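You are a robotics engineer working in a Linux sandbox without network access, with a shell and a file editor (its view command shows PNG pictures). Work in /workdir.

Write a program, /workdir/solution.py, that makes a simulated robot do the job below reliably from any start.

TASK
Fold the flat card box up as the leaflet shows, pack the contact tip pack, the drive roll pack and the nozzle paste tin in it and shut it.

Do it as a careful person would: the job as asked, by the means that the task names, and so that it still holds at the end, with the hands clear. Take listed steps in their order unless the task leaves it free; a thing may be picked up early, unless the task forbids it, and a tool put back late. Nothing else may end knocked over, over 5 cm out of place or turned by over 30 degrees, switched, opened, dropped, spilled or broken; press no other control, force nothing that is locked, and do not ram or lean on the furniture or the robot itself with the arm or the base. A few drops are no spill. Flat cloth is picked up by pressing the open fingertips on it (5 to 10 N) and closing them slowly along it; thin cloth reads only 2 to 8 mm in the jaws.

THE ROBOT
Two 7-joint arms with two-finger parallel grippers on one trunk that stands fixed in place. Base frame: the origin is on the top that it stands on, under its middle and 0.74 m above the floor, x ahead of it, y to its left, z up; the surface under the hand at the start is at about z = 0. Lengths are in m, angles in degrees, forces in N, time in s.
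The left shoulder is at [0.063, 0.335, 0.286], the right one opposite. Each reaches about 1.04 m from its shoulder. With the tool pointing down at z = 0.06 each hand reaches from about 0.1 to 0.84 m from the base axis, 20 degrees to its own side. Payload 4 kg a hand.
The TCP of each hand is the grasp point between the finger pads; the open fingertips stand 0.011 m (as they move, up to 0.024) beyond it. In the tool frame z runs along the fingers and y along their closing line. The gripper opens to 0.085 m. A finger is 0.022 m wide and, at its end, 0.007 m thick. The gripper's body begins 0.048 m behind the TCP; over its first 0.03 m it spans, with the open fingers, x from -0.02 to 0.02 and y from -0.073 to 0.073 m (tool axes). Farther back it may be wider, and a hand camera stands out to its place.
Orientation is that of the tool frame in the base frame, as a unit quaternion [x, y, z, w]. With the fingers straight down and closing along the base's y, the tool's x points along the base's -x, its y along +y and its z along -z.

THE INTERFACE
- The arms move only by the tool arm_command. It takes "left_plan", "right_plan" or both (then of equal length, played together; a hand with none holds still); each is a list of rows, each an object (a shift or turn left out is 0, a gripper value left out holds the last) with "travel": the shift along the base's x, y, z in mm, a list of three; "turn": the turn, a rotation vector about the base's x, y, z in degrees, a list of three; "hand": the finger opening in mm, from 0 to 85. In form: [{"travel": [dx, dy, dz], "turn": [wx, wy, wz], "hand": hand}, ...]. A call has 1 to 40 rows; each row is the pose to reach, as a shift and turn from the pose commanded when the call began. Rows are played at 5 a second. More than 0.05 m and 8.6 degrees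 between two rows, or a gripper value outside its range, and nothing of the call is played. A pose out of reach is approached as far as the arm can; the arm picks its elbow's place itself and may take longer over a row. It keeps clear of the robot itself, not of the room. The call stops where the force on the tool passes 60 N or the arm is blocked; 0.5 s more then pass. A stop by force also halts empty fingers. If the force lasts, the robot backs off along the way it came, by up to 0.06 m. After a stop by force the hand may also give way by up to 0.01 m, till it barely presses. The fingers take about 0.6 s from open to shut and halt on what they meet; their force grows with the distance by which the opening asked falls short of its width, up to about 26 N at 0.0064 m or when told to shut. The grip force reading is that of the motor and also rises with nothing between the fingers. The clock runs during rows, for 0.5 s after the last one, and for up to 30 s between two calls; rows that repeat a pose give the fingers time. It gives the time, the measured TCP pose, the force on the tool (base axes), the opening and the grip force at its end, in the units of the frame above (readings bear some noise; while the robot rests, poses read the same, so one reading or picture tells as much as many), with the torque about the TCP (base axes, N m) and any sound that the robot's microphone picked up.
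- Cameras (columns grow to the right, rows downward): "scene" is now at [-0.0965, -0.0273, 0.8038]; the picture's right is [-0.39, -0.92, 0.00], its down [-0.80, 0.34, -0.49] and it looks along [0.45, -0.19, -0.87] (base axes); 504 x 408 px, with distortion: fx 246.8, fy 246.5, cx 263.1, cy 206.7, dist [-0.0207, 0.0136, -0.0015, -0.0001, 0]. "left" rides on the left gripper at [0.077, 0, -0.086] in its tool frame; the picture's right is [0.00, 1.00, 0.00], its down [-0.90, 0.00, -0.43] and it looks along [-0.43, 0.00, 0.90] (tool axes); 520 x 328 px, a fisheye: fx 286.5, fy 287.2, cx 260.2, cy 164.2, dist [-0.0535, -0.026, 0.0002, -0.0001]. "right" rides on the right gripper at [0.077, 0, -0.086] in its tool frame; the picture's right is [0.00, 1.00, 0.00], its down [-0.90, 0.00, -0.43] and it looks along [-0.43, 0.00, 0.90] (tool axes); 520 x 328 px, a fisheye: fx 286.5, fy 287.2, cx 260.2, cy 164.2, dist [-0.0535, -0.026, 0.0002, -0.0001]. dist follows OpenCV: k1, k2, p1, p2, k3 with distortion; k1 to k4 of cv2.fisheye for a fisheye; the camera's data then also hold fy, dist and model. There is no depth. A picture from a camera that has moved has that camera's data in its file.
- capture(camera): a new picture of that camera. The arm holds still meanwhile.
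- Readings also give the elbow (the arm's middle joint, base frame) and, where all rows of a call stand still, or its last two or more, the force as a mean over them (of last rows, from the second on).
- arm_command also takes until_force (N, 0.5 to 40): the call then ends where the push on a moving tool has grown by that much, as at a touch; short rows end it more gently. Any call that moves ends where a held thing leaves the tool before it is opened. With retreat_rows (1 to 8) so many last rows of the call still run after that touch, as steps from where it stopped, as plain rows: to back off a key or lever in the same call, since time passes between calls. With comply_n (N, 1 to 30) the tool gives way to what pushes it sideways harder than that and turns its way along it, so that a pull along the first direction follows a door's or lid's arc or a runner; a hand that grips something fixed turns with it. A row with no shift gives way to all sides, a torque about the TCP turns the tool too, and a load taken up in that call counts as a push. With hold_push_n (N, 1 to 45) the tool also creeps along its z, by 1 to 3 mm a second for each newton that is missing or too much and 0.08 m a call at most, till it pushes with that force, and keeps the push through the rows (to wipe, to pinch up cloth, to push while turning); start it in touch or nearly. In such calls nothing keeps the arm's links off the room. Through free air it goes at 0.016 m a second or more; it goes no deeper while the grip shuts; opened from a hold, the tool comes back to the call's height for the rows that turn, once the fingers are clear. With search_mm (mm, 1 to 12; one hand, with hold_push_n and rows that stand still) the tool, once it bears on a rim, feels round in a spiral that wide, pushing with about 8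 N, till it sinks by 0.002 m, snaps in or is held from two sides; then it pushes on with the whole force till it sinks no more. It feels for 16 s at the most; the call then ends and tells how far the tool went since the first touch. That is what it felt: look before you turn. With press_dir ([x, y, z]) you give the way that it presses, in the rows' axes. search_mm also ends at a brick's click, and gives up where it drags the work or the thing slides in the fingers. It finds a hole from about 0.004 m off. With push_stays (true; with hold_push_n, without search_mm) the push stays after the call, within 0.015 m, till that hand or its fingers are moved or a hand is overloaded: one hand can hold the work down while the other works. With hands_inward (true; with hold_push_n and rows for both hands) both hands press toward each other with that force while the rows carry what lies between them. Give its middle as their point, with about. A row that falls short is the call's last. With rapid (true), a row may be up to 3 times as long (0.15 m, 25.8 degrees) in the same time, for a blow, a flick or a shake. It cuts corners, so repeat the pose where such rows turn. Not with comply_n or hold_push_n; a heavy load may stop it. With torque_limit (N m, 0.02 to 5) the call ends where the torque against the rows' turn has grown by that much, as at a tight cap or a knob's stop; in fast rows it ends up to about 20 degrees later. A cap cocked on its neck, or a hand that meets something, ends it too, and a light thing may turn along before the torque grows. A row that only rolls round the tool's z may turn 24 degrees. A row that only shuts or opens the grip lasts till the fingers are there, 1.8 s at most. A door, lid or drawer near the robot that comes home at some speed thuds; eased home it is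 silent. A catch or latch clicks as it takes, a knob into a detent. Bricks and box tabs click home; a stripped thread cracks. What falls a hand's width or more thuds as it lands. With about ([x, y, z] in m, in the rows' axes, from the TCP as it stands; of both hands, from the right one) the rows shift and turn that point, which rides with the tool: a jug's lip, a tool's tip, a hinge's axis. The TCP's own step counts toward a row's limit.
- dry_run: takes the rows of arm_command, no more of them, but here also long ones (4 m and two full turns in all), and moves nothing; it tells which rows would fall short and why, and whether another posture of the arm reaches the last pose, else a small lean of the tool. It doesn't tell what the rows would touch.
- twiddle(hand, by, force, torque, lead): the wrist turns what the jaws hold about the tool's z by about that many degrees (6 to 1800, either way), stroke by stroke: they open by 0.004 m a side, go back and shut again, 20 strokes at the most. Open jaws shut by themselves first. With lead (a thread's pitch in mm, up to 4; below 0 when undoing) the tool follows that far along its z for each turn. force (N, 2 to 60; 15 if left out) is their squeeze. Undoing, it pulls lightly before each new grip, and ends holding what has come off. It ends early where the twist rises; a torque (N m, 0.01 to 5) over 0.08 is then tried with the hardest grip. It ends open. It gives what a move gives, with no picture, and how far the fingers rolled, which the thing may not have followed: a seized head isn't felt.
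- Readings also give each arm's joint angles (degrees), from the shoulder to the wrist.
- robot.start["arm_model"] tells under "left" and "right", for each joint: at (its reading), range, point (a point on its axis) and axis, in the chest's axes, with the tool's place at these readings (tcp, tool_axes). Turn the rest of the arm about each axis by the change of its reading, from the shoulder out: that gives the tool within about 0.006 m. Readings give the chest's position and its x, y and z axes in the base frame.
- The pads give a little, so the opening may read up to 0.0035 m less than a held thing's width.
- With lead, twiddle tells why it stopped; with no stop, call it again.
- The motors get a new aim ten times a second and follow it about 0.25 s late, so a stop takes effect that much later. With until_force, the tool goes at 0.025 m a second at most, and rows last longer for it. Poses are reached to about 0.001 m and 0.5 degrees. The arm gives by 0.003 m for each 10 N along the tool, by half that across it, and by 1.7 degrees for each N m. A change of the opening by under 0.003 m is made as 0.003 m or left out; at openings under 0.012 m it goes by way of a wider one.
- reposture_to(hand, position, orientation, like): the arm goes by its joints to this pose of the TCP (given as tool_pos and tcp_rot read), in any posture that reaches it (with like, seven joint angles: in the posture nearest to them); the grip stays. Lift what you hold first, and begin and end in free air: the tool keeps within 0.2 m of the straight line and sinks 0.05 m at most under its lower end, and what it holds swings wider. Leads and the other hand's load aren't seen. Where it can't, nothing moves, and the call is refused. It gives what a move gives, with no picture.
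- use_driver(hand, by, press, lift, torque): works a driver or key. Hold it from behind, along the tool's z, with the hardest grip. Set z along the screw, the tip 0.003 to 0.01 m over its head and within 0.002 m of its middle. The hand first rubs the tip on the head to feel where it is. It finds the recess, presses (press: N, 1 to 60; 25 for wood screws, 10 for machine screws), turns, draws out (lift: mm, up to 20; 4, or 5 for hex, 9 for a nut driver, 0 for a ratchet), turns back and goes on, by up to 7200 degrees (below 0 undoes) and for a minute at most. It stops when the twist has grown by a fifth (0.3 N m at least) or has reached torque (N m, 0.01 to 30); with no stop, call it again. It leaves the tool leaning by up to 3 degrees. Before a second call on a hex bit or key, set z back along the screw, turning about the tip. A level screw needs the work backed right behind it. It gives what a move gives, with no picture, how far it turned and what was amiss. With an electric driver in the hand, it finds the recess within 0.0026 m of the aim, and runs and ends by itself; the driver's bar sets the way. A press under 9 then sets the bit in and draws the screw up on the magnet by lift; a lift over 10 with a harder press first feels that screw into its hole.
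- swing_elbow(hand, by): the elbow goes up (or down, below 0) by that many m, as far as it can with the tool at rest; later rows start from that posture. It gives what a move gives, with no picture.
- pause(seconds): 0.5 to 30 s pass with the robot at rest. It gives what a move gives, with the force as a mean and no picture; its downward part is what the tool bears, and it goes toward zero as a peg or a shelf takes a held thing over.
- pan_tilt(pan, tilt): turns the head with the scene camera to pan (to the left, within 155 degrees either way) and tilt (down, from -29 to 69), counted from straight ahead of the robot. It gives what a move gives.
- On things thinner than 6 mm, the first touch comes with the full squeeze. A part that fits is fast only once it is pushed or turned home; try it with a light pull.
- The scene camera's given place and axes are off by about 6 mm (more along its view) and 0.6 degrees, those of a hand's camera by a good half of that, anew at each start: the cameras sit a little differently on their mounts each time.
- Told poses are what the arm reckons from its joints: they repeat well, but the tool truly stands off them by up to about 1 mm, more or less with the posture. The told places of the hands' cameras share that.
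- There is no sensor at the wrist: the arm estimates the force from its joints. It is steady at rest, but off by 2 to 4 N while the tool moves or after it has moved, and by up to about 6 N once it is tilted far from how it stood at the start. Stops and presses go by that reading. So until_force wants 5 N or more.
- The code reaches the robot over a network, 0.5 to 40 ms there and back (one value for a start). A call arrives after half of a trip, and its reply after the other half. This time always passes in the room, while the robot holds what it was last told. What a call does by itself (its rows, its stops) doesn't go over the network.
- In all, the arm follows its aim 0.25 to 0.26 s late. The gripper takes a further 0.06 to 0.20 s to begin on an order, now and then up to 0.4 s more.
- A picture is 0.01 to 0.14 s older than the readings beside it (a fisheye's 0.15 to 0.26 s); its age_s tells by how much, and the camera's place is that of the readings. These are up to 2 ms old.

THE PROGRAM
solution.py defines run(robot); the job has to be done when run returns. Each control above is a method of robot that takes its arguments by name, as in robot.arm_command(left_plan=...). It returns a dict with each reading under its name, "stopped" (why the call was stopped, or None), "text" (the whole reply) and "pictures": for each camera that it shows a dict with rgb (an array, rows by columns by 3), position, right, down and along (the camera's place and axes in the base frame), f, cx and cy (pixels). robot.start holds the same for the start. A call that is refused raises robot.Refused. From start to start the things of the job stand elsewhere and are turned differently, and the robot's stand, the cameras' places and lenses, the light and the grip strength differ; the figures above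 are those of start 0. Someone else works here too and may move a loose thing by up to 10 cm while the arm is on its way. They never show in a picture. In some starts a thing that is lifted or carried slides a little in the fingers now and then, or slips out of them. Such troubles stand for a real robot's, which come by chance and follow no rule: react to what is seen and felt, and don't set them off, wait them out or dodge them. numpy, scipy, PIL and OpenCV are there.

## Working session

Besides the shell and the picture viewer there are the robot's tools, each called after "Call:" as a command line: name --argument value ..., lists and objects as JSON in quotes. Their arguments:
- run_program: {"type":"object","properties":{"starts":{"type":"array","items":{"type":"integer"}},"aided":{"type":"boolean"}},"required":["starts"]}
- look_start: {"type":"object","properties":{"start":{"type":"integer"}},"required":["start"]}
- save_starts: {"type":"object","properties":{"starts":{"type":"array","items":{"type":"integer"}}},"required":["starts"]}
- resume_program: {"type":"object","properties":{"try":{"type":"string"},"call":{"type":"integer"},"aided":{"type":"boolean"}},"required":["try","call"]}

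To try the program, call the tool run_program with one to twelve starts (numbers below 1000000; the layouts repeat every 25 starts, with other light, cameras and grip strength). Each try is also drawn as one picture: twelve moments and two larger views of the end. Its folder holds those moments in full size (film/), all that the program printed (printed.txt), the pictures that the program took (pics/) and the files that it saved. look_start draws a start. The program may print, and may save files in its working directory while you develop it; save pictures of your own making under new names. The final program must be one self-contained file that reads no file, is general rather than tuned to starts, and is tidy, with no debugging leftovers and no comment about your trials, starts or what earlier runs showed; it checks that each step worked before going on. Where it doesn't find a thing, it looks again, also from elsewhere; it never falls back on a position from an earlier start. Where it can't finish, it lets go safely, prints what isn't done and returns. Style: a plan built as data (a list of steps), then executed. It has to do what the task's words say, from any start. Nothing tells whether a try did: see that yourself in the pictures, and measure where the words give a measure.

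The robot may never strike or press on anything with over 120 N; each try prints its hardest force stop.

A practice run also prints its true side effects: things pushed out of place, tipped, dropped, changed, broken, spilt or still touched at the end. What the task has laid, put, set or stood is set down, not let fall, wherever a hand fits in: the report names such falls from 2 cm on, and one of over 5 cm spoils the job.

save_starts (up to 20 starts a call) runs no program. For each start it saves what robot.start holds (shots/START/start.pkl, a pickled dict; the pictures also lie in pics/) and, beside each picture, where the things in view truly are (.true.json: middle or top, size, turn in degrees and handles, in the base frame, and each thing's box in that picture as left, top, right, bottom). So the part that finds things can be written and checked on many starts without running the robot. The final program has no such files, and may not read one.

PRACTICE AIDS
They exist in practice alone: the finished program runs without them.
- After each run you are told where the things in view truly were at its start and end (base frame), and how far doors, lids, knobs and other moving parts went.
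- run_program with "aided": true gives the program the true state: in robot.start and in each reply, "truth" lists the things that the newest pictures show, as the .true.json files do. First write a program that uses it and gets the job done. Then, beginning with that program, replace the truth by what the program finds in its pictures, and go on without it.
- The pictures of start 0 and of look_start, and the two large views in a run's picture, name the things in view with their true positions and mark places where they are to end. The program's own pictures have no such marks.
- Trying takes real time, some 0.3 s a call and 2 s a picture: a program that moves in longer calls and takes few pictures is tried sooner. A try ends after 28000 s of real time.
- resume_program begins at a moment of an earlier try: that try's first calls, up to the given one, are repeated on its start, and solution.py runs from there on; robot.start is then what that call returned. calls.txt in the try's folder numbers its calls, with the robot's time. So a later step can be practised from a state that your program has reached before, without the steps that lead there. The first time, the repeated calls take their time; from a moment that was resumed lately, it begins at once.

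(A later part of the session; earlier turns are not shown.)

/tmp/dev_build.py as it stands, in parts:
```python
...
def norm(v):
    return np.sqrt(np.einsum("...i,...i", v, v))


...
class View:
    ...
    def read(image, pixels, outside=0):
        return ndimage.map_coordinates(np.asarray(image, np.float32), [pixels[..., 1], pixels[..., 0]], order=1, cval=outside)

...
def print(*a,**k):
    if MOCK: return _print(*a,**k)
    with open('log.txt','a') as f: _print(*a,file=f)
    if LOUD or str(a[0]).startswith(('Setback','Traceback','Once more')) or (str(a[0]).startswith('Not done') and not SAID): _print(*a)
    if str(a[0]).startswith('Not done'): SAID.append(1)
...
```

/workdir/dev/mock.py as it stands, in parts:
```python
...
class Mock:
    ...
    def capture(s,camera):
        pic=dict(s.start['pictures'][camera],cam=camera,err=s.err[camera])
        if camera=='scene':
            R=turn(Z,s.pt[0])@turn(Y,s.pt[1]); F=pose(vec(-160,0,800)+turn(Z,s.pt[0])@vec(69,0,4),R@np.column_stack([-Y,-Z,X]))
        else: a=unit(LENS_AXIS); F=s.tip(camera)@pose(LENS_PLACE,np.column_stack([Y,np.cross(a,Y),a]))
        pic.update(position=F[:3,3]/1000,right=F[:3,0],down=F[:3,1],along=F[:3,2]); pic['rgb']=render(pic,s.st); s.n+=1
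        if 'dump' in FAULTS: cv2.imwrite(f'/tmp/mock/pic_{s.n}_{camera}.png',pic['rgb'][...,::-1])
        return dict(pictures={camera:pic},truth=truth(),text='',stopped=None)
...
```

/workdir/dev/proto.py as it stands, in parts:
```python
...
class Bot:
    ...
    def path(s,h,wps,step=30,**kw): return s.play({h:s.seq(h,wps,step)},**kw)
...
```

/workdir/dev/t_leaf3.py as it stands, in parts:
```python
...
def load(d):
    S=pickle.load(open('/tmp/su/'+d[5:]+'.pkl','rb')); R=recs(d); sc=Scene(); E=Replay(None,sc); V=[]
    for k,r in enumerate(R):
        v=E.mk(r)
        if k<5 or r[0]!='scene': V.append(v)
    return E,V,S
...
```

View /workdir/pics/ends.png

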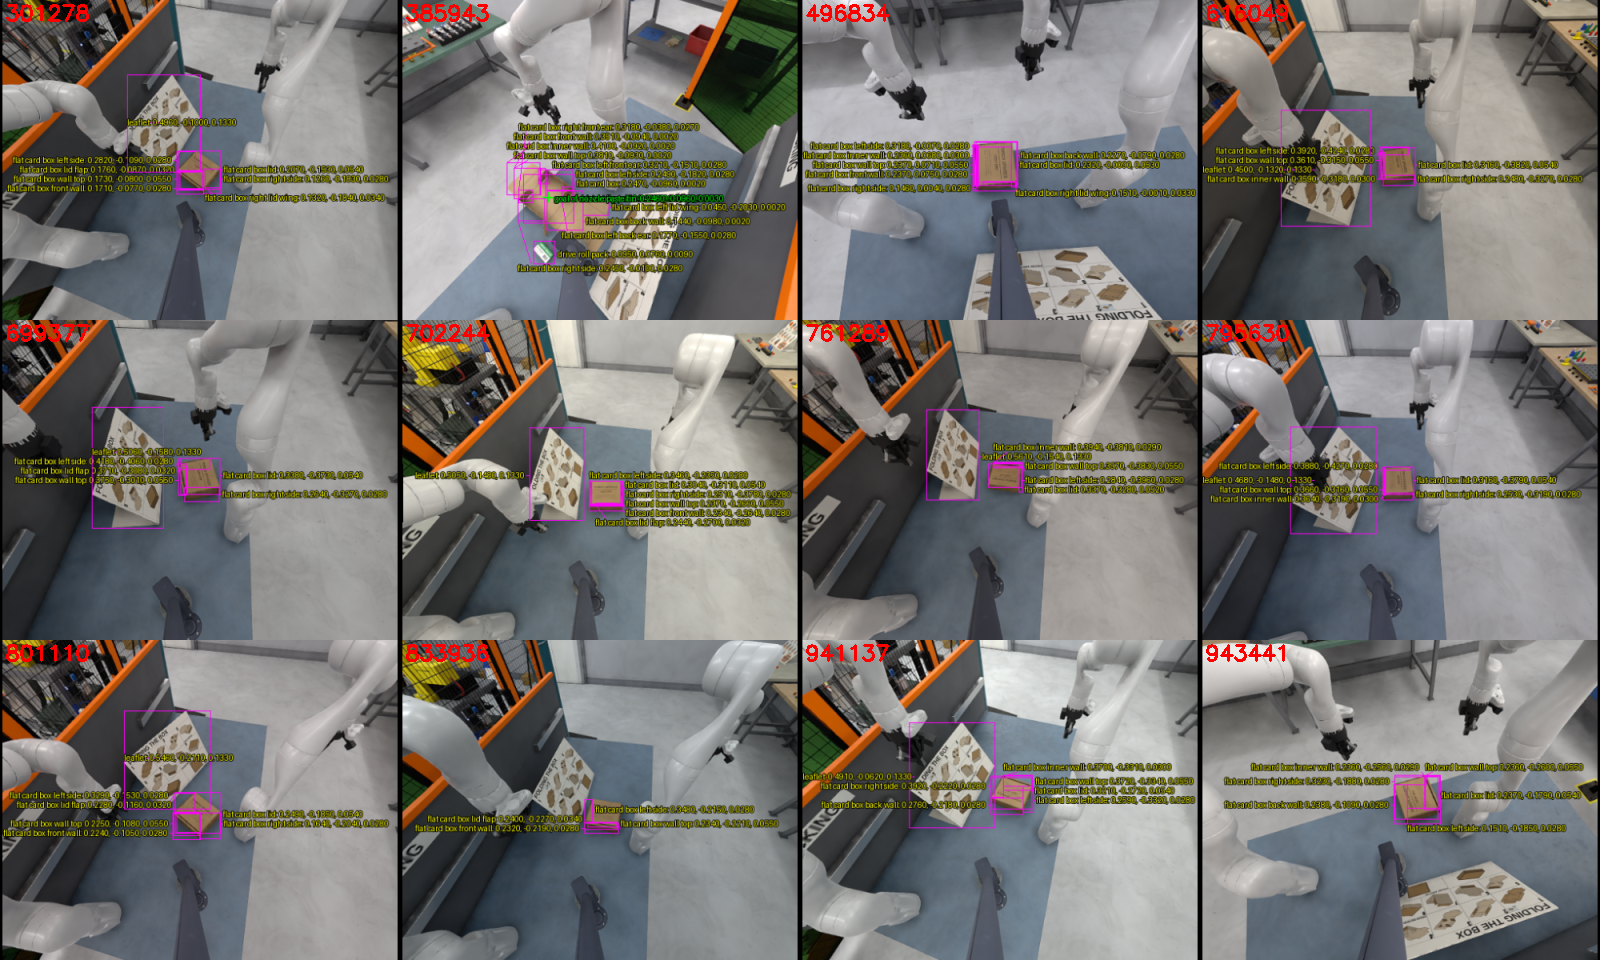

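```bash
cd /workdir && cp -r src src_v6 && cat src/f1_view.py
```

```text
# ---------------------------------------------------------------- pictures

TABLE_WARMTH, CARD_WARMTH = -0.235, 0.43     # log of red over blue, against neutral grey
WARMTH_BINS = np.linspace(-1, 1, 201)


class Camera:
    """What has been learned about one camera: its colour cast and how it sits on its mount."""

    def __init__(self, columns):
        self.columns, self.mount, self.votes = columns, np.eye(4), np.zeros(len(WARMTH_BINS) - 1)

    def cast(self, warmths):
        """The warmth of neutral grey, told from where grey, table and card cluster in all pictures so far."""
        self.votes += np.histogram(warmths, WARMTH_BINS)[0]
        votes, casts = np.sqrt(ndimage.gaussian_filter1d(self.votes, 2)), np.arange(-0.16, 0.27, 0.005)
        fit = sum(np.interp(casts + known, WARMTH_BINS[1:] - 0.005, votes) for known in (TABLE_WARMTH, 0, CARD_WARMTH))
        return casts[fit.argmax()]


class View:
    """One picture, with what its pixels look like."""

    def __init__(self, camera, picture, scene, balls, radii):
        self.camera, self.lens, self.scene, self.trim = camera, picture, scene, np.eye(4)
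        self.told = pose(1000 * np.array(picture["position"]), np.column_stack([picture[k] for k in ("right", "down", "along")]))
        self.rgb = np.asarray(picture["rgb"], np.float32)
        red, green, blue = np.moveaxis(np.log(cv2.GaussianBlur(self.rgb, (0, 0), 0.7) + 2), -1, 0)
        self.shade, self.light = green, np.exp(green) / np.percentile(np.exp(green), 85)
        cast = camera.cast((red - blue)[self.light > 0.4])
        self.warmth, self.green = red - blue - cast, green - (red + blue) / 2
        self.table = (np.abs(self.warmth + 0.3) < 0.15) & (np.abs(self.green) < 0.07) & (self.light > 0.25)
        self.card = (self.warmth > 0.24) & (self.warmth < 1.2) & (np.abs(self.green - 0.07) < 0.12) & (self.light > 0.1)
        self.hidden = self.covered(self.ball_rims(balls, radii))
        self.shown = 1 - self.hidden.astype(np.float32)
        self.kind = (self.card.astype(np.float32) - self.table) * self.shown

    @property
    def frame(self):
        return self.told @ self.camera.mount @ self.trim

    def leaflet_pixels(self):
        corners = np.vstack([LEAFLET_FACE, LEAFLET_FACE[:2] * vec(1, -1, 1)]) * 1.03
        return self.covered([apply(self.scene.leaflet, np.vstack([np.linspace(a, b, 12) for a, b in product(corners, corners)]))])

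    def blind_pixels(self):
        """Where the robot or the leaflet hides the bench."""
        return self.hidden | self.leaflet_pixels()

    @cached_property
    def backdrop(self):
        """Like kind, but without the card that the leaflet's drawings show."""
        return np.where(self.leaflet_pixels() & self.card, 0, self.kind)

    @cached_property
    def tints(self):
        """For each item, how strongly the pixels show its colour and no other's; they count as coloured from 1 on."""
        tints = np.array([(item.tint[0] * self.warmth + item.tint[1] * self.green) / item.tint[2] for item in ITEMS.values()])
        return dict(zip(ITEMS, tints * (tints == tints.max(0)) * (self.light > 0.04)))

    def project(self, points):
        """Pixels for points in the base frame; far off the picture for points that are out of view."""
        x, y, z = np.moveaxis(unapply(self.frame, points), -1, 0)
        lens, k, off_axis = self.lens, self.lens["dist"], np.hypot(x, y) + 1e-9
        angle = np.arctan2(off_axis, z)
        if lens["model"] == "fisheye":
            square = angle * angle
            scale = angle * (1 + square * (k[0] + square * (k[1] + square * (k[2] + square * k[3])))) / off_axis
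            u, v = x * scale, y * scale
        else:
            x, y = x / np.maximum(z, 1), y / np.maximum(z, 1)
            square = x * x + y * y
            scale = 1 + square * (k[0] + square * (k[1] + square * k[4]))
            u = x * scale + 2 * k[2] * x * y + k[3] * (square + 2 * x * x)
            v = y * scale + 2 * k[3] * x * y + k[2] * (square + 2 * y * y)
        return np.stack([np.where(angle < 1.02, lens["cx"] + lens["f"] * u, -999), lens["cy"] + lens["fy"] * v], -1)

    @staticmethod
    def read(image, pixels, outside=0):
        return ndimage.map_coordinates(np.asarray(image, np.float32), [pixels[..., 1], pixels[..., 0]], order=1, cval=outside)

    def at(self, image, points, outside=0):
        return self.read(image, self.project(points), outside)

    def ball_rims(self, balls, radii):
        far = norm(balls - self.frame[:3, 3]) > radii + 25
        balls, radii = balls[far], radii[far]
        sight = unit(balls - self.frame[:3, 3])
        across = unit(np.cross(sight, self.frame[:3, 0] + 0.01))
        cosine, sine = cos_sin(np.arange(0, 360, 20)[:, None, None])
        return np.swapaxes(balls + radii[:, None] * (cosine * across + sine * np.cross(sight, across)), 0, 1)

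    def covered(self, clouds):
        """The pixels inside the outlines of some clouds of points."""
        mask = np.zeros(self.light.shape, np.uint8)
        for cloud in clouds:
            pixels = self.project(cloud)
            pixels = pixels[pixels[:, 0] > -999].round().astype(np.int32)
            if len(pixels) > 2:
                cv2.fillConvexPoly(mask, cv2.convexHull(pixels), 1)
        return mask > 0


def seek(views, evidence, points, weights, origin, reach, swing):
    """The frame near the origin where weighted points gather most evidence, and the mean that they gather there."""
    size = norm(points).max()
    step = max(min(max(reach) / 4, size / 10), max(reach) / 20)
    spin = min(np.degrees(step / size) * 1.7, 12)
    evidence = [np.asarray(image, np.float32) for image in evidence]
    xs, ys, yaws = [np.arange(-(limit // pitch), limit // pitch + 1) * pitch
                    for limit, pitch in zip((*reach, swing), (step, step, spin))]
    while True:
        frames = grid_frames(origin, xs, ys, yaws).reshape(-1, 4, 4)
        scores = np.concatenate([sum(view.at(image, placed(part, points)) for view, image in zip(views, evidence)) @ weights
                                 for part in np.array_split(frames, len(frames) // 2000 + 1)])
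        origin = frames[scores.argmax()]
        if step < 1.2:
            return origin, scores.max() / np.abs(weights).sum()
        step, spin = step / 2, spin / 2
        xs = ys = np.arange(-3, 4) * step
        yaws = np.arange(-3, 4) * spin if swing else [0]


def patch(xs, ys, z=0):
    return np.stack(np.broadcast_arrays(np.asarray(xs, float)[:, None], ys, z), -1).reshape(-1, 3)


def bench_points(scene, pitch, z=0):
    return apply(scene.bench, patch(*[np.arange(-half, half, pitch) for half in scene.bench_half], z))


def find_bench(views):
    """The frame and half sizes of the blue top. Its back is the long side along which the dark wall stands."""
    steps = np.arange(-1300, 1300, 6)
    points = patch(steps, steps)
    votes = sum(view.at((2 * (view.table & (view.warmth < -0.17)) - 1) * ~view.hidden, points) for view in views)
    labels = ndimage.label(ndimage.binary_opening(votes.reshape(len(steps), -1) > 0.3, np.ones((7, 7))))[0].ravel()
    points = points[(labels > 0) & (np.bincount(labels)[labels] > 700)]
    if not len(points):
        raise Trouble("the bench is not in sight")

    def extent(yaw):
        return np.percentile(unapply(flat_pose(0, 0, yaw), points)[:, :2], (0.3, 99.7), axis=0) + vec(-4, 4)[:, None]

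    def hugging(yaw):
        (low, high), local = extent(yaw), unapply(flat_pose(0, 0, yaw), points)[:, :2]
        return np.clip(24 - np.minimum(local - low, high - local).min(1), 0, 24).sum()

    yaw = max(np.arange(0, 90, 0.5), key=hugging)
    yaw += 90 * np.diff(extent(yaw), axis=0).argmax()
    low, high = extent(yaw)
    middle, half = flat_pose(0, 0, yaw) @ flat_pose(*(low + high) / 2, 0), (high - low) / 2
    beyond = patch(np.linspace(-half[0], half[0], 40), half[1] + vec(30, 60))
    return min((middle, middle @ flat_pose(0, 0, 180)), key=lambda frame: np.nanmedian(
        [view.at(view.light, apply(frame, beyond), np.nan) for view in views])), half


def leaflet_points(xs, shares):
    """Points of the leaflet's face, by how far up it they are."""
    return np.vstack([patch(xs, LEAFLET_FACE[0, 1:2] + share * (LEAFLET_FACE[2, 1] - LEAFLET_FACE[0, 1]), share * LEAFLET_FACE[2, 2])
                      for share in shares])


def find_leaflet(views, origin, reach, swing):
    """Fits the leaning board to the cream pixels, with none before it, above it or beside its front corners."""
    evidence = []
    for view in views:
        cream = np.clip((cv2.GaussianBlur(view.warmth, (0, 0), 1) - 0.02) / 0.03, -0.3, 1) * np.where(view.card, 0.3, 1)
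        evidence.append(np.where(view.table | (view.light < 0.45), -1, cream) * ~view.hidden)
    across = np.r_[-205, -195, np.linspace(-180, 180, 7), 195, 205]
    inside = np.vstack([leaflet_points(across, (0.015, 0.05, 0.12, 0.3, 0.5, 0.7, 0.88, 0.95, 0.985)),
                        patch(across[[0, 1, -2, -1]], vec(-40, 20, 70, 88))])
    outside = np.vstack([patch(across, vec(-103, -115)), leaflet_points(across, (1.02, 1.06)),
                         leaflet_points((-228, -216, 216, 228), (0, 0.03))])
    weights = np.r_[np.ones(len(inside)), -np.ones(len(outside))]
    return seek(views, evidence, np.vstack([inside, outside]), weights, origin, reach, swing)[0]


def face_points(angles, spacing):
    """Points spread over the faces of all panels, in the box frame."""
    frames, grid = panel_frames(angles), patch(np.arange(-6, 7) * spacing, np.arange(-186, 318, spacing), CARD / 2)
    inside = (PANEL_PLANES[..., :3] @ grid.T - PANEL_PLANES[..., 3:]).max(1) < -0.5
    return np.vstack([apply(frames[name], grid[chosen]) for name, chosen in zip(PANELS, inside)])


def find_box(views, scene):
    """For each quarter turn of the box in its present shape, the place where it covers most card and least table."""
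    evidence = [(view.card - 2.0 * view.table) * ~view.blind_pixels() for view in views]
    spots, points = bench_points(scene, 12), face_points(scene.angles, 22)
    card = spots[np.any([view.at(image, spots) > 0.5 for view, image in zip(views, evidence)], 0)]
    if len(card) < 30:
        raise Trouble("the box is not in sight")
    middle = pose(points.mean(0) * vec(1, 1, 0))
    origins = [flat_pose(*np.median(card, 0)[:2], yaw) for yaw in range(0, 360, 90)]
    return [seek(views, evidence, unapply(middle, points), np.ones(len(points)), origin, (130, 130), 45)[0] @ np.linalg.inv(middle)
            for origin in origins]


def item_points(item, grow, z):
    """Points round an item, so far outside its outline."""
    half = item.size[:2] / 2 + grow
    if item.round:
        return np.column_stack([*(half[:, None] * cos_sin(np.arange(0, 360, 20))), np.full(18, z)])
    shares = np.linspace(-1, 1, 5)
    return np.vstack([patch(half[0] * shares, half[1] * vec(-1, 1), z), patch(half[0] * vec(-1, 1), half[1] * shares[1:-1], z)])


def find_item(views, name, spots):
    """The item's frame, if a patch of its colour and size shows near one of the spots."""
    item = ITEMS[name]
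    blind = [view.blind_pixels() for view in views]
    colours = [(view.tints[name] > 1) & ~mask for view, mask in zip(views, blind)]
    votes = sum(view.at(ndimage.uniform_filter(colour * 1.0, 5), spots) for view, colour in zip(views, colours))
    if votes.max() < 0.15:
        return None
    start = np.median(spots[(norm(spots - spots[votes.argmax()]) < 50) & (votes > 0.3 * votes.max())], 0)
    ranges = vec(*[norm(view.frame[:3, 3] - start) / (view.at(~mask, start[None])[0] + 0.01) for view, mask in zip(views, blind)])
    near, evidence = [k for k in ranges.argsort()[:2] if ranges[k] < 1.5 * ranges.min()], []
    for k in near:
        foreign = views[k].table | views[k].card | (sum(views[k].tints.values()) > 1)
        evidence.append(ndimage.gaussian_filter(np.select([colours[k], foreign], [1, -1], 0.7), 1.2) * ~blind[k])
    inside = np.vstack([item_points(item, grow, z)
                        for grow, z in ((-2, item.size[2]), (-9, item.size[2]), (-2, item.bright_from + 2))])
    outside = np.vstack([item_points(item, 3, z) for z in (item.bright_from, item.size[2])])
    weights = np.r_[np.ones(len(inside)), np.full(len(outside), -0.5)]
    frame, score = seek([views[k] for k in near], evidence, np.vstack([inside, outside]), weights,
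                        pose(start * vec(1, 1, 0)), (28, 28), 90 * (not item.round))
    return frame if score > 0.15 * len(near) else None
```

```bash
cd /workdir && sed -n 1,75p src/f3_eyes.py; sed -n 118,150p src/f3_eyes.py; sed -n 70,128p src/c_world.py
```

```text
# ---------------------------------------------------------------- keeping track of things

HEAD = vec(-120, 0, 800)
PANS = (-144, -72, 0, 72, 144)


class Eyes:
    """Keeps the scene up to date from the cameras."""

    def __init__(self, rig, scene):
        self.rig, self.scene, self.tracker = rig, scene, Tracker(scene)
        self.loose = set()     # creases that have been folded and are free to swing
        self.unseen = {}       # creases that have been worked and not seen since, with their angles before
        self.lost = True       # whether the box has to be looked for afresh
        self.handled = False   # whether it has been handled since the last look
        self.last_seen = {}    # where each item was last found
        self.faced, self.panorama = None, []

    def picture(self, camera):
        hiding = {hand: np.r_[:10] if hand == camera else np.r_[:len(BALL_RADII)] for hand in HANDS}
        balls = np.vstack([np.column_stack([self.rig.body(hand), BALL_RADII])[hiding[hand]] for hand in HANDS] + [TRUNK_BALLS])
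        balls = np.vstack([balls] + [(*self.rig.aim[hand][:3, 3], 42) for hand in HANDS if self.rig.is_holding(hand)])
        reply = self.rig.call("capture", camera=camera)
        log_picture(self, camera, reply)
        return View(self.tracker.cameras[camera], reply["pictures"][camera], self.scene, balls[:, :3], balls[:, 3] + 3)

    def turn_head(self, pan, tilt):
        self.rig.take(self.rig.call("pan_tilt", pan=float(np.clip(pan, -150, 150)), tilt=float(min(tilt, 68))))

    def look(self, point, hands):
        """Pictures from the hands and from the head, which turns toward the point."""
        if self.faced is None or norm(point - self.faced) > 150:
            x, y, z = point - HEAD
            self.turn_head(np.degrees(np.arctan2(y, x)), np.degrees(np.arctan2(-z, np.hypot(x, y))))
            self.faced = point
        self.rig.wait(0.5)
        return [self.picture(camera) for camera in (*hands, "scene")]

    def look_round(self):
        self.faced, self.panorama = None, []
        for pan in PANS:
            self.turn_head(pan, 58)
            self.rig.wait(0.5)
            self.panorama.append(self.picture("scene"))

    def survey(self):
        """Finds the bench, the leaflet, the box and those items that the head can see."""
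        scene = self.scene
        self.look_round()
        if scene.bench is None:
            scene.bench, scene.bench_half = find_bench(self.panorama)
            scene.leaflet = find_leaflet(self.panorama, scene.bench, scene.bench_half - 90, 40)
        self.note_items(self.panorama, [name for name in ITEMS if scene.box is None])
        self.place_box_afresh()

    def sharpen(self):
        """Goes over the first pictures again, once it is known how the cameras sit."""
        self.scene.bench, self.scene.bench_half = find_bench(self.panorama[:len(PANS)])
        self.scene.leaflet = find_leaflet(self.panorama, self.scene.leaflet, (100, 100), 15)
        self.note_items(self.panorama)

    def doubt(self, shift, yaw, expected=()):
        """Takes note that the box has been handled, and of the angles that this was meant to leave."""
        self.handled, self.tracker.spread = True, self.tracker.widened(shift, yaw, dict.fromkeys(self.loose, 3.5))
        for name in expected:
            self.unseen.setdefault(name, self.scene.angles.get(name, 0))
            self.tracker.settle(name, expected[name], 3)
            self.loose.add(name)

    def forget(self):
        """Has everything looked for afresh."""
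        self.lost = True
        self.scene.items.clear()
                if min(lead, leads[name] + 2) > CLEAR_LEAD:
                    self.unseen.pop(name, None)
        log_leads(self, leads, fit)
        log_box(self, f'{len(boxes)}x{len(fits)//len(boxes)}')

    def place_box_afresh(self):
        """Finds the box in the head's pictures, whichever way round it lies."""
        views = sorted(self.panorama, key=lambda view: -view.at(view.card, bench_points(self.scene, 20)).sum())[:2]
        self.locate(views, find_box(views, self.scene), [12])
        self.handled = True
        if self.lost:
            raise Trouble("the box does not look as it should")

    def watch_box(self, hands, within=np.inf):
        """Sees where the box is and how it is folded; it is a setback if it is not within so much of where it was."""
        before = self.scene.box
        views, self.handled = self.look(apply(before, 60 * Y), hands), False
        self.locate(views, [before], [1.5, 12])
        if self.lost or apart(before, self.scene.box) @ vec(1, 2) > within:
            raise Trouble("the box is not where it was")
        self.check_items(views)
        return views

    def note_items(self, views, names=ITEMS):
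        """Looks for the items all over the bench; gives those that it finds."""
        spots = bench_points(self.scene, 8, 14)
        found = {name: find_item(views, name, spots[self.scene.inset(spots) > 25]) for name in names}
        found = {name: frame for name, frame in found.items() if frame is not None and self.scene.inset(frame[:3, 3]) > 0}
        self.scene.items.update(found)
        self.last_seen.update(found)
        log_items(self, found)
        return found


def card_points(angles, spacing=14):
    """Points along the outlines of all panels, in the box frame."""
    frames, points = panel_frames(angles), []
    for name, panel in PANELS.items():
        for a, b in zip(panel.outline, np.roll(panel.outline, -1, 0)):
            points.append(apply(frames[name], np.linspace(a, b, int(np.linalg.norm(b - a) / spacing) + 1, endpoint=False)))
    return np.vstack(points)


LEAFLET_FACE = np.array([(-210, -96.5, 0), (210, -96.5, 0), (210, 56, 265), (-210, 56, 265)], float)
LEAFLET_PLANES = np.array([(1, 0, 0, 210), (-1, 0, 0, 210), (0, 0, 1, 266), (0, -1, 0, 99.5), (0, 1, 0, 96.5),
                           (0, -0.867, 0.499, 87), (0, 0.989, 0.151, 97)])
TRUNK_RODS = [(vec(0, 0, -50), vec(0, 0, 40), 56), (vec(-15, 0, 100), vec(-170, 0, 780), 37),
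              (vec(-170, 0, 800), vec(-97, 0, 800), 90)] + [(top * vec(1, 1, 0), top, 52) for top in SHOULDER.values()]
TRUNK_BALLS = np.array([(*point, radius)
                        for start, end, radius in TRUNK_RODS[:2] + TRUNK_RODS[3:] + [(vec(0, 0, 85), vec(70, 0, 85), 32)]
                        for point in np.linspace(start, end, int(norm(end - start) / 30) + 1) if point[2] > 20])
TRUNK_PLATE = (pose([-25, 0, 85]), vec(120, 32, 16))


@dataclass
class Scene:
    """What is known of the bench and the things on it."""
    bench: np.ndarray = None         # its frame, with y toward the back wall
    bench_half: np.ndarray = None
    leaflet: np.ndarray = None
    box: np.ndarray = None
    angles: dict = field(default_factory=dict)
    items: dict = field(default_factory=dict)

    def place_of(self, name):
        if name not in self.items:
            raise Trouble(f"the {name} has been lost from sight")
        return self.items[name]

    def inset(self, points):
        """How far inside the bench's edges the points are."""
        local = np.abs(unapply(self.bench, points))
        return np.minimum(self.bench_half[0] - local[..., 0], self.bench_half[1] - local[..., 1])

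    def distance(self, points, card=False):
        """From the points to the trunk, the back wall, the leaflet and the items. Flat card slides under the trunk."""
        gaps = [rod_distance(points, *rod) for rod in TRUNK_RODS] + [block_distance(points, *TRUNK_PLATE)]
        if card:
            gaps = [np.where(points[..., 2] < CARD, 99, np.min(gaps, 0))]
        rail = np.interp(points[..., 2], (140, 190, 260, 310), (8, 45, 45, 8))
        gaps.append(self.bench_half[1] - rail - unapply(self.bench, points)[..., 1])
        local = unapply(self.leaflet, points)
        gaps.append(np.max([local @ plane[:3] - plane[3] for plane in LEAFLET_PLANES], 0))
        gaps += [ITEMS[name].distance(points, frame) for name, frame in self.items.items()]
        return np.min(gaps, 0)

    def box_distance(self, points):
        local = unapply(self.box, points)
        return np.min([block_distance(local, *block) for block in panel_blocks(self.angles)], 0)


@dataclass
```

```bash
cd /workdir && sed -n 150,168p src/f3_eyes.py; grep -n "^class Router" -A100 src/d_plan.py | cut -d- -f2- ; grep -n "def travel" -A45 src/e_rig.py | cut -d- -f2-; grep -n "def is_holding" -A5 src/e_rig.py
```

```text
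    def check_items(self, views):
        """Forgets an item's place if the table is bare there, and looks for it again."""
        for name, frame in list(self.scene.items.items()):
            if max(view.at(-view.kind, apply(frame, item_points(ITEMS[name], -9, 9))).mean() for view in views) > 0.75:
                del self.scene.items[name]
                log('   gone', name)
                self.note_items(views, [name])

    def spot_item(self, name, point, hands):
        return name in self.note_items(self.look(point, hands), [name])

    def watch_item(self, name, hand, within):
        """How the item's place differs from what was known, as a shift and turn; it is a setback if that is much."""
        before = self.scene.place_of(name)
        del self.scene.items[name]
        if not self.spot_item(name, before[:3, 3], [hand]):
            raise Trouble(f"the {name} is no longer there")
        now = self.scene.items[name]
242:class Router:
    """Finds joint-space routes for one arm through free air."""
    WEIGHTS = vec(1, 1, 1, 1, .5, .6, .3)
    rng = np.random.default_rng(0)

    def __init__(self, hand, scene, opening, other_body, caution):
        self.hand, self.scene, self.opening, self.other_body, self.caution = hand, scene, opening, other_body, caution
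        self.over_bench = False

    def room(self, joints):
        balls = body_balls(self.hand, joints, self.opening)
        gaps = np.minimum(self.scene.distance(balls), balls[..., 2])
        if self.scene.box is not None:
            low = balls[..., 2] < 330
            gaps[low] = np.minimum(gaps[low], self.scene.box_distance(balls[low]))
        if self.over_bench:
            gaps[:, 0] = np.min([gaps[:, 0], self.scene.inset(balls[:, 0]), 280 - balls[:, 0, 2]], 0)
        own = norm(balls[:, :-12, None] - balls[:, None, -4:]).min(-1) - ARM_RADIUS
        gaps[:, :-12] = np.minimum(gaps[:, :-12], own)
        return np.minimum((gaps - BALL_RADII).min(-1), body_gap(balls, self.other_body[None])[:, 0] - self.caution)

    def advance(self, first, last):
        """The postures on the way while there is ample room, or as much as at an end of the route that is near."""
        samples = np.linspace(first, last, int(np.abs(last - first).max() / 2.5) + 2)
        wanted = np.min([least + 0.8 * np.abs(samples - end).max(-1) for end, least in self.ends], 0)
        free = self.room(samples) >= np.minimum(wanted, 30)
        return samples if free.all() else samples[:max(free.argmin() - 1, 1)]

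    def clear(self, first, last):
        return np.array_equal(self.advance(first, last)[-1], last)

    def guess(self, near, toward):
        """A posture to try: one that lifts the hand from near where it is, or any between the two, roughly."""
        if self.rng.random() < 0.5:
            guess = near + self.rng.random(7) * (toward - near) + self.rng.normal(0, 30, 7)
        else:
            joints = near + self.rng.uniform(0, 0.7) * (self.rng.random() < 0.5) * (toward - near)
            target = shifted(forward(self.hand, joints)[0], self.rng.normal(0, 60, 3) + self.rng.uniform(30, 260) * Z)
            tilt = turn(self.rng.normal(size=3), self.rng.uniform(0, 25))
            guess = nearest_posture(self.hand, target @ pose(np.zeros(3), tilt), joints)
        return np.clip(guess, JOINT_LOW + 8, JOINT_HIGH - 8)

    def route(self, start, goal, attempts, over_bench=False):
        """Grows a tree of routes from either end till they meet."""
        self.over_bench = over_bench
        self.ends = list(zip((start, goal), self.room(np.array([start, goal])) - 3))
        if body_gap(body_balls(self.hand, goal[None], self.opening), self.other_body[None]).min() < 3:
            return None
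        if self.clear(start, goal):
            return [start, goal]
        trees = ([[start]], [[goal]])
        for attempt in range(attempts):
            mine, theirs = trees[attempt % 2], trees[1 - attempt % 2]
            aim, branches = self.guess(mine[self.rng.integers(len(mine))][-1], theirs[0][0]), []
            for tree in (mine, theirs):
                branch = tree[norm((np.array([branch[-1] for branch in tree]) - aim) * self.WEIGHTS).argmin()]
                way = self.advance(branch[-1], aim)
                if len(way) < 2:
                    break
                aim = way[-1]
                tree.append(branch + [aim])
                branches.append(tree[-1])
            if len(branches) == 2 and np.array_equal(branches[0][-1], aim):
                return self.shortened((branches[0] + branches[1][-2::-1])[::1 - 2 * (attempt % 2)])
        return None

    def shortened(self, route):
        for _ in range(40):
            first, last = np.sort(self.rng.uniform(0, len(route) - 1, 2))
            a, b = [route[int(at)] + at % 1 * (route[int(at) + 1] - route[int(at)]) for at in (first, last)]
            if int(first) < int(last) and self.clear(a, b):
                route = route[:int(first) + 1] + [a, b] + route[int(last) + 1:]
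        kept, at = route[:1], 0
        while at < len(route) - 1:
            at = next(k for k in range(len(route) - 1, at, -1) if k == at + 1 or self.clear(route[at], route[k]))
            kept.append(route[at])
        return kept

    def strides(self, route):
        """The route in strides so short that the tool keeps near the straight line of each."""
        stops = []
        for a, b in zip(route, route[1:]):
            tips = forward(self.hand, np.linspace(a, b, 9))[0][:, :3, 3]
            bow = rod_distance(tips, tips[0], tips[-1] + 1e-3, 0).max()
            if bow > 90 or tips[:, 2].min() < tips[[0, -1], 2].min() - 25 or np.abs(b - a).max() > 120:
                stops += self.strides([a, (a + b) / 2, b])
            else:
                stops.append(b)
        return stops


141:    def travel(self, hand, goal, scene, attempts=600):
        """Takes the arm to the posture through free air, a laden hand low over the bench if it can; False if there is no route."""
        if np.abs(goal - self.posture(hand)).max() < 0.5:
            return True
        for caution in (15, 40, 65):
            router = Router(hand, scene, self.opening(hand), self.body(OTHER[hand]), caution)
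            route = self.is_holding(hand) and router.route(self.posture(hand), goal, 500, over_bench=True)
            route = route or router.route(self.posture(hand), goal, attempts)
            if route is None:
                break
            with suppress(OutOfReach):
                for joints in router.strides(route):
                    self.stride(hand, joints)
                return True
        return False

    def stride(self, hand, joints):
        """Goes by the joints; where the robot won't, as it is close to the other arm, by rows along the same path."""
        path = forward(hand, np.linspace(self.posture(hand), joints, 9))[0]
        try:
            reply = self.call(
                "reposture_to", hand=hand, position=(apply(path[-1], -TCP_TO_TIP * Z) / 1000).tolist(),
                orientation=Rotation.from_matrix(path[-1, :3, :3]).as_quat().tolist(), like=joints.tolist())
        except Trouble:
            log('   by rows', hand)
            return self.move(hand, *path[1:])
        self.aim[hand] = path[-1]
        self.take(reply, [hand])
        log_stride(self, hand, joints)


24:    def is_holding(self, hand):
25-        return self.opening(hand) > 12 and self.reading[hand + "_finger_force"] > 8
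26-
27-    def posture(self, hand):
28-        return nearest_posture(hand, self.aim[hand], np.array(self.reading[hand + "_joint angles"]))
29-
```

```bash
cd /workdir && python3 - <<'E'
# sheet: first hand pictures after each slip
from PIL import Image, ImageDraw
import glob,os,json,re
import numpy as np
runs=['095_start12286','095_start7156','097_start213','099_start37007','101_start55000','101_start57002','103_start77009','103_start86023','104_start761289','104_start385943']
tiles=[]
for s in runs:
    pics=sorted({int(os.path.basename(f).split('_')[0]) for f in glob.glob(f'runs/{s}/pics/*.png')})[1:]
    lines=[l.split() for l in open(f'runs/{s}/calls.txt').read().splitlines()]
    kinds=[l[3] if len(l)>3 else '' for l in lines]
    caps=[i for i,k in enumerate(kinds) if k=='capture']
    def hand_pic(i):
        f=[f for f in glob.glob(f'runs/{s}/pics/{pics[caps.index(i)]:03d}_*.png')]
        return f[0]
    # picks: capture(hand), capture(scene), 4 arm_commands; slipped if the 4th is followed by a look at a bench item
    for i in range(len(kinds)-8):
        if kinds[i:i+6]==['capture','capture']+['arm_command']*4 and kinds[i-1]=='pause':
            j=next(c for c in caps if c>i+2)
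            a,b=hand_pic(i),hand_pic(j)
            pa,pb=[np.array(json.load(open(x[:-3]+'json'))['position']) for x in (a,b)]
            if 'scene' in b or 'scene' in a: continue
            if pb[2]>0.29 and pa[2]<0.22 and np.linalg.norm((pa-pb)[:2])<0.22 and j-i<22 and b.split('_')[-1] in ('left.png','right.png'):
                tiles.append((s,a,b,j-i))
print([(s,os.path.basename(a),os.path.basename(b),n) for s,a,b,n in tiles])
W,H=390,246
im=Image.new('RGB',(W*4,H*((len(tiles)+1)//2)))
for k,(s,a,b,n) in enumerate(tiles):
    for m,f in enumerate((a,b)):
        p=Image.open(f).resize((W,H)); ImageDraw.Draw(p).text((5,5),s[4:]+' '+os.path.basename(f),fill='yellow'); im.paste(p,(((k%2)*2+m)*W,(k//2)*H))
im.save('pics/slips.png'); print(im.size)
E
```

```text
[('095_start12286', '557_right.png', '567_right.png', 10), ('095_start12286', '573_right.png', '584_right.png', 11), ('095_start7156', '565_right.png', '576_right.png', 11), ('097_start213', '706_right.png', '717_right.png', 11), ('099_start37007', '595_right.png', '605_right.png', 10), ('101_start55000', '199_right.png', '209_right.png', 9), ('103_start77009', '691_right.png', '700_right.png', 9), ('103_start86023', '402_right.png', '414_right.png', 12), ('103_start86023', '597_right.png', '609_right.png', 12), ('103_start86023', '624_right.png', '631_left.png', 7), ('104_start761289', '578_right.png', '587_right.png', 9), ('104_start385943', '309_right.png', '321_right.png', 12), ('104_start385943', '328_right.png', '338_right.png', 10), ('104_start385943', '364_right.png', '381_right.png', 16)]
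(1560, 1722)
```

View /workdir/pics/slips.png

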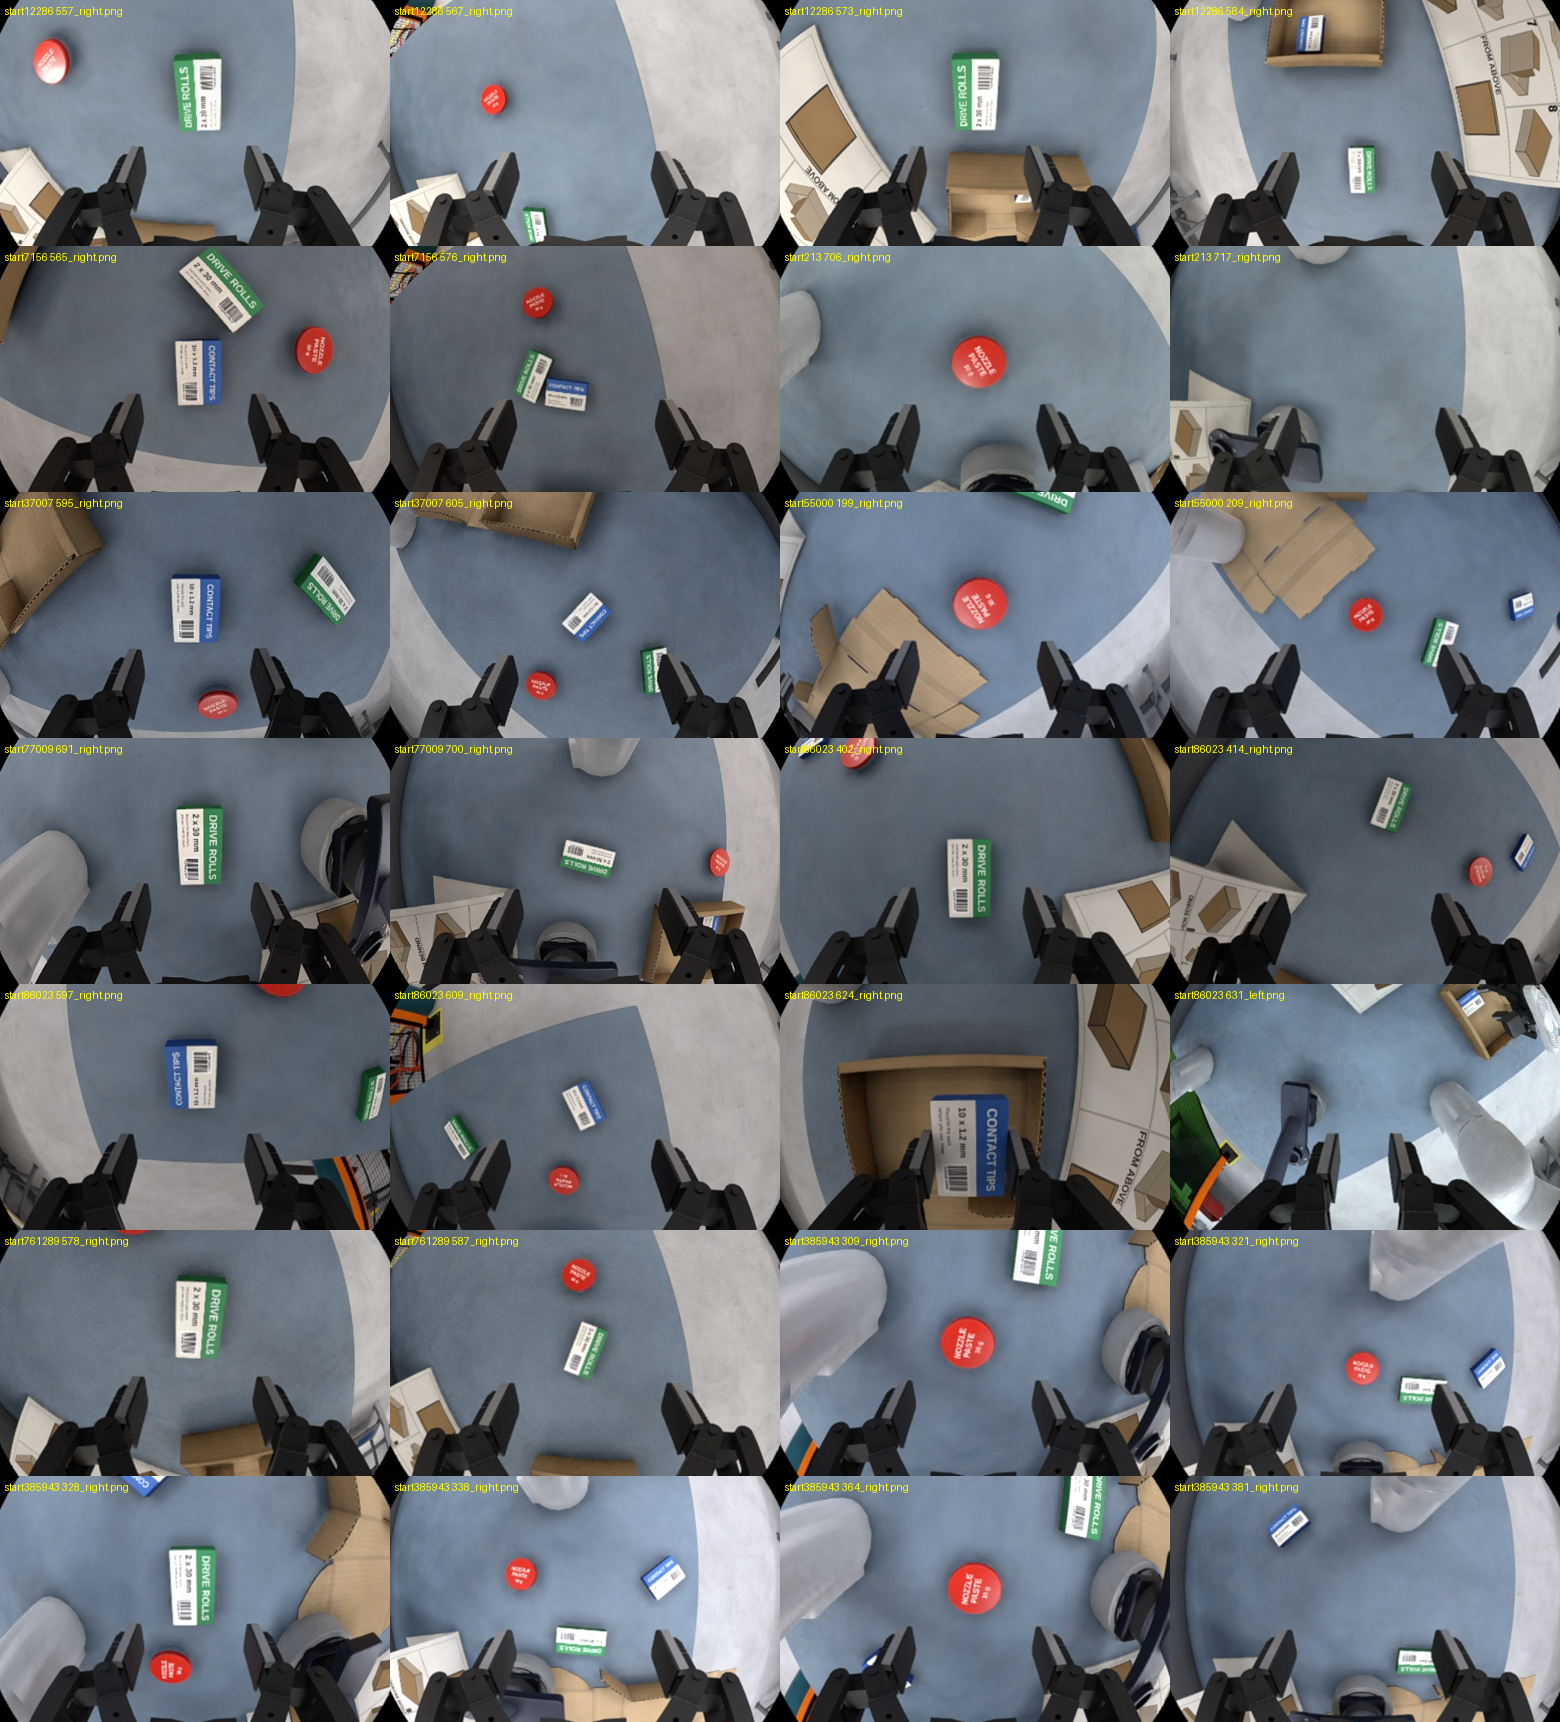

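```bash
cd /workdir
grep -c "Done: set" runs/09[9]*/printed.txt runs/10*/printed.txt | awk -F: '{n[$2]++} END{for(k in n) print k, n[k]}'; grep -n -A7 "^def apart\|^def yaw_of\|^def block_distance\|^def upright\|^def grid_frames\|^def placed\|^def flat_pose" src/a_geometry.py | cut -d- -f2- | grep -v '^$'; grep -n -A26 "^def rate" src/d_plan.py | cut -d- -f2-; grep -h -A12 "^def clear_ways\|^def viewing_ways" src/*.py; sed -n 7,50p src/i_steps.py | grep -A4 "def crowding"; grep -n "ITEMS\|\.items\b[^(]" src/*.py | cut -c1-170
```

```text
0 65
1 1
2 2
3 4
63:def flat_pose(x, y, yaw):
    return pose([x, y, 0], turn(Z, yaw))
67:def yaw_of(frame):
    return np.degrees(np.arctan2(frame[1, 0], frame[0, 0]))
def apply(frame, points):
    return points @ frame[:3, :3].T + frame[:3, 3]
-
88:def upright(camera_side, toward=X, lean=0):
    """Axes of a hand that points down, with its wrist leaning `toward` a level direction."""
    return turn(np.cross(Z, toward), lean) @ np.column_stack([camera_side, np.cross(-Z, camera_side), -Z])
def between(first, last, share):
    spin = Rotation.from_matrix(last[:3, :3] @ first[:3, :3].T).as_rotvec()
    return pose(first[:3, 3] + share * (last[:3, 3] - first[:3, 3]),
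-
99:def apart(first, last):
    """Distance and angle between two poses."""
    cosine = (np.trace(last[:3, :3] @ first[:3, :3].T) - 1) / 2
    return np.linalg.norm(last[:3, 3] - first[:3, 3]), np.degrees(np.arccos(np.clip(cosine, -1, 1)))
105:def placed(frames, points):
    """The points [m, 3] in each of the frames [n, 4, 4]."""
    return points @ np.swapaxes(frames[:, :3, :3], 1, 2) + frames[:, None, :3, 3]
110:def grid_frames(origin, xs, ys, yaws):
    """The origin, shifted and turned about itself in all combinations."""
    x, y, yaw = np.meshgrid(xs, ys, np.radians(yaws), indexing="ij")
    frames = np.tile(np.eye(4), x.shape + (1, 1))
    frames[..., :3, :3], frames[..., 0, 3], frames[..., 1, 3] = spin_matrix(yaw, 0, 1), x, y
    return origin @ frames
-
128:def block_distance(points, frame, half):
    beyond = np.abs(unapply(frame, points)) - half
    largest = np.maximum(np.maximum(beyond[..., 0], beyond[..., 1]), beyond[..., 2])
    return norm(np.maximum(beyond, 0)) + np.minimum(largest, 0)
def rod_distance(points, start, end, radius):
    along, offset = end - start, points - start
19:def rate(hand, ways, frame, scene):
    """Those of the ways that the hand can take, best first, each with its posture and merit."""
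    poses = frame @ np.array([way.poses for way in ways])
    opening = np.array([way.opening for way in ways], float)[:, None]
    span = norm(poses[..., :3, 3] - WRIST_TO_TIP * poses[..., :3, 2] - SHOULDER[hand])
    kept = np.flatnonzero((span.min(1) > 255) & (span.max(1) < 722))
    if not len(kept):
        return []
    room = (scene.distance(hand_balls(poses[kept], opening[kept])) - HAND_BALLS[:, 3]).min((1, 2))
    tips = poses[kept][..., :3, 3]
    room = np.minimum(room, np.where(tips[..., 2] < 2 * CARD, scene.inset(tips) - 10, np.inf).min(1))
    kept, room = kept[room > 6], room[room > 6]
    if not len(kept):
        return []
    joints, elbow, spare = inverse(hand, poses[kept])
    for k in range(1, joints.shape[1]):
        flipped = np.abs(joints[:, k, :, 0, 4] - joints[:, k - 1, :, 0, 4]) > 90
        joints[:, k] = np.where(flipped[..., None, None], joints[:, k, :, ::-1], joints[:, k])
    margin = (np.minimum(joints - JOINT_LOW, JOINT_HIGH - joints) * vec(1, 1, 1, 3, 1, 1, 1)).min((1, 4))
    jump = np.abs(np.diff(joints[..., :5], axis=1, prepend=joints[:, :1, ..., :5])).max((1, 4))
    jump = np.maximum(jump, np.abs(np.diff(joints[..., 6], axis=1, prepend=joints[:, :1, ..., 6])).max(1) - 90)
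    arm_room = (scene.distance(arm_balls(hand, poses[kept][:, :, None], elbow)) - ARM_RADIUS).min((1, 3))
    slack = np.minimum(np.minimum(margin / 25, (75 - jump) / 30), arm_room[..., None] / 40)
    slack = np.minimum(slack, np.minimum(np.minimum(room / 22, spare.min(1) / 45), 1)[:, None, None])
    twist = np.abs(joints[..., 4]).max(1)
    merit = np.where(slack > 0.28, slack - np.abs(SWIVELS)[:, None] / 250 - twist / 900, -9).reshape(len(kept), -1)
    joints = joints.reshape(joints.shape[:2] + (-1, 7))
def clear_ways(ways, poses, blocks, margin):
    """Those of the ways whose poses [way, pose, 4, 4] keep the hand clear of the blocks."""
    balls, room = hand_balls(poses, np.array([[way.opening] for way in ways], float)), np.full(len(ways), np.inf)
    for block in blocks:
        room = np.minimum(room, (block_distance(balls, *block) - HAND_BALLS[:, 3]).min((1, 2)))
    return [way for way, clear in zip(ways, room > margin) if clear]


def holding_ways(xs, ys, states, leans=(12, 26, 40)):
    """Ways to press the card down with shut fingers, clear of the panels in all of the states."""
    ways = []
    for lean, bearing, spin in product(leans, range(0, 360, 45), range(0, 360, 90)):
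        axes = upright(turn(Z, bearing + spin) @ X, turn(Z, bearing) @ X, lean)
--
def viewing_ways(point, nearest):
    """Ways to aim a hand's camera at a point from well above."""
    ways = []
    for (lean, bearing), spin, distance in product(
            [(0, 0), *product((20, 40, 60), range(0, 360, 45))], range(0, 360, 30), (nearest, nearest + 120)):
        axes = upright(turn(Z, spin) @ X, turn(Z, bearing) @ X, lean)
        sight = axes @ LENS_AXIS
        place = point - distance * sight - axes @ LENS_PLACE
        if place[2] > 130:
            ways.append(Way(pose(place, axes)[None], 85, 1 + sight[2] + (distance - nearest) / 900))
    return ways


    def crowding(self, scene):
        return {name for name, frame in scene.items.items() if apart(frame, scene.box)[0] < 420}

    def perform(self, cell, choice):
        self.tried = True
src/c_world.py:102:        if name not in self.items:
src/c_world.py:104:        return self.items[name]
src/c_world.py:120:        gaps += [ITEMS[name].distance(points, frame) for name, frame in self.items.items()]
src/c_world.py:142:ITEMS = {"contact tip pack": Item(vec(62, 42, 18), (-1, -1, 0.62)),
src/f1_view.py:58:        tints = np.array([(item.tint[0] * self.warmth + item.tint[1] * self.green) / item.tint[2] for item in ITEMS.values()])
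src/f1_view.py:59:        return dict(zip(ITEMS, tints * (tints == tints.max(0)) * (self.light > 0.04)))
src/f1_view.py:210:    item = ITEMS[name]
src/f3_eyes.py:55:        self.note_items(self.panorama, [name for name in ITEMS if scene.box is None])
src/f3_eyes.py:75:        self.scene.items.clear()
src/f3_eyes.py:141:    def note_items(self, views, names=ITEMS):
src/f3_eyes.py:146:        self.scene.items.update(found)
src/f3_eyes.py:153:        for name, frame in list(self.scene.items.items()):
src/f3_eyes.py:154:            if max(view.at(-view.kind, apply(frame, item_points(ITEMS[name], -9, 9))).mean() for view in views) > 0.75:
src/f3_eyes.py:155:                del self.scene.items[name]
src/f3_eyes.py:165:        del self.scene.items[name]
src/f3_eyes.py:168:        now = self.scene.items[name]
src/f3_eyes.py:169:        spin = 0 if ITEMS[name].round else (yaw_of(now) - yaw_of(before) + 90) % 180 - 90
src/g_ops.py:320:        item, rise, self.tried = ITEMS[name], 80 * Z, tried
src/g_ops.py:321:        self.room = replace(scene, items={other: frame for other, frame in scene.items.items() if other != name})
src/h_cell.py:103:        for name in ITEMS:
src/h_cell.py:104:            if name not in self.scene.items and name not in self.packed:
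src/h_cell.py:106:        for name, frame in list(self.scene.items.items()):
src/h_cell.py:108:                self.packed[name] = np.linalg.inv(self.scene.box) @ self.scene.items.pop(name)
src/i_steps.py:22:        return {name for name, frame in scene.items.items() if apart(frame, scene.box)[0] < 420}
src/i_steps.py:223:        del cell.scene.items[self.name]
src/i_steps.py:254:        return {name for name, frame in scene.items.items() if apart(frame, scene.place_of(self.name))[0] < 100}
src/i_steps.py:296:        cell.scene.items[self.name], self.moved = cell.scene.box @ place.detail["item"], True
src/i_steps.py:333:            unmoved.update(ITEMS)
src/i_steps.py:342:    attempts, unmoved = 0, set(ITEMS)
```

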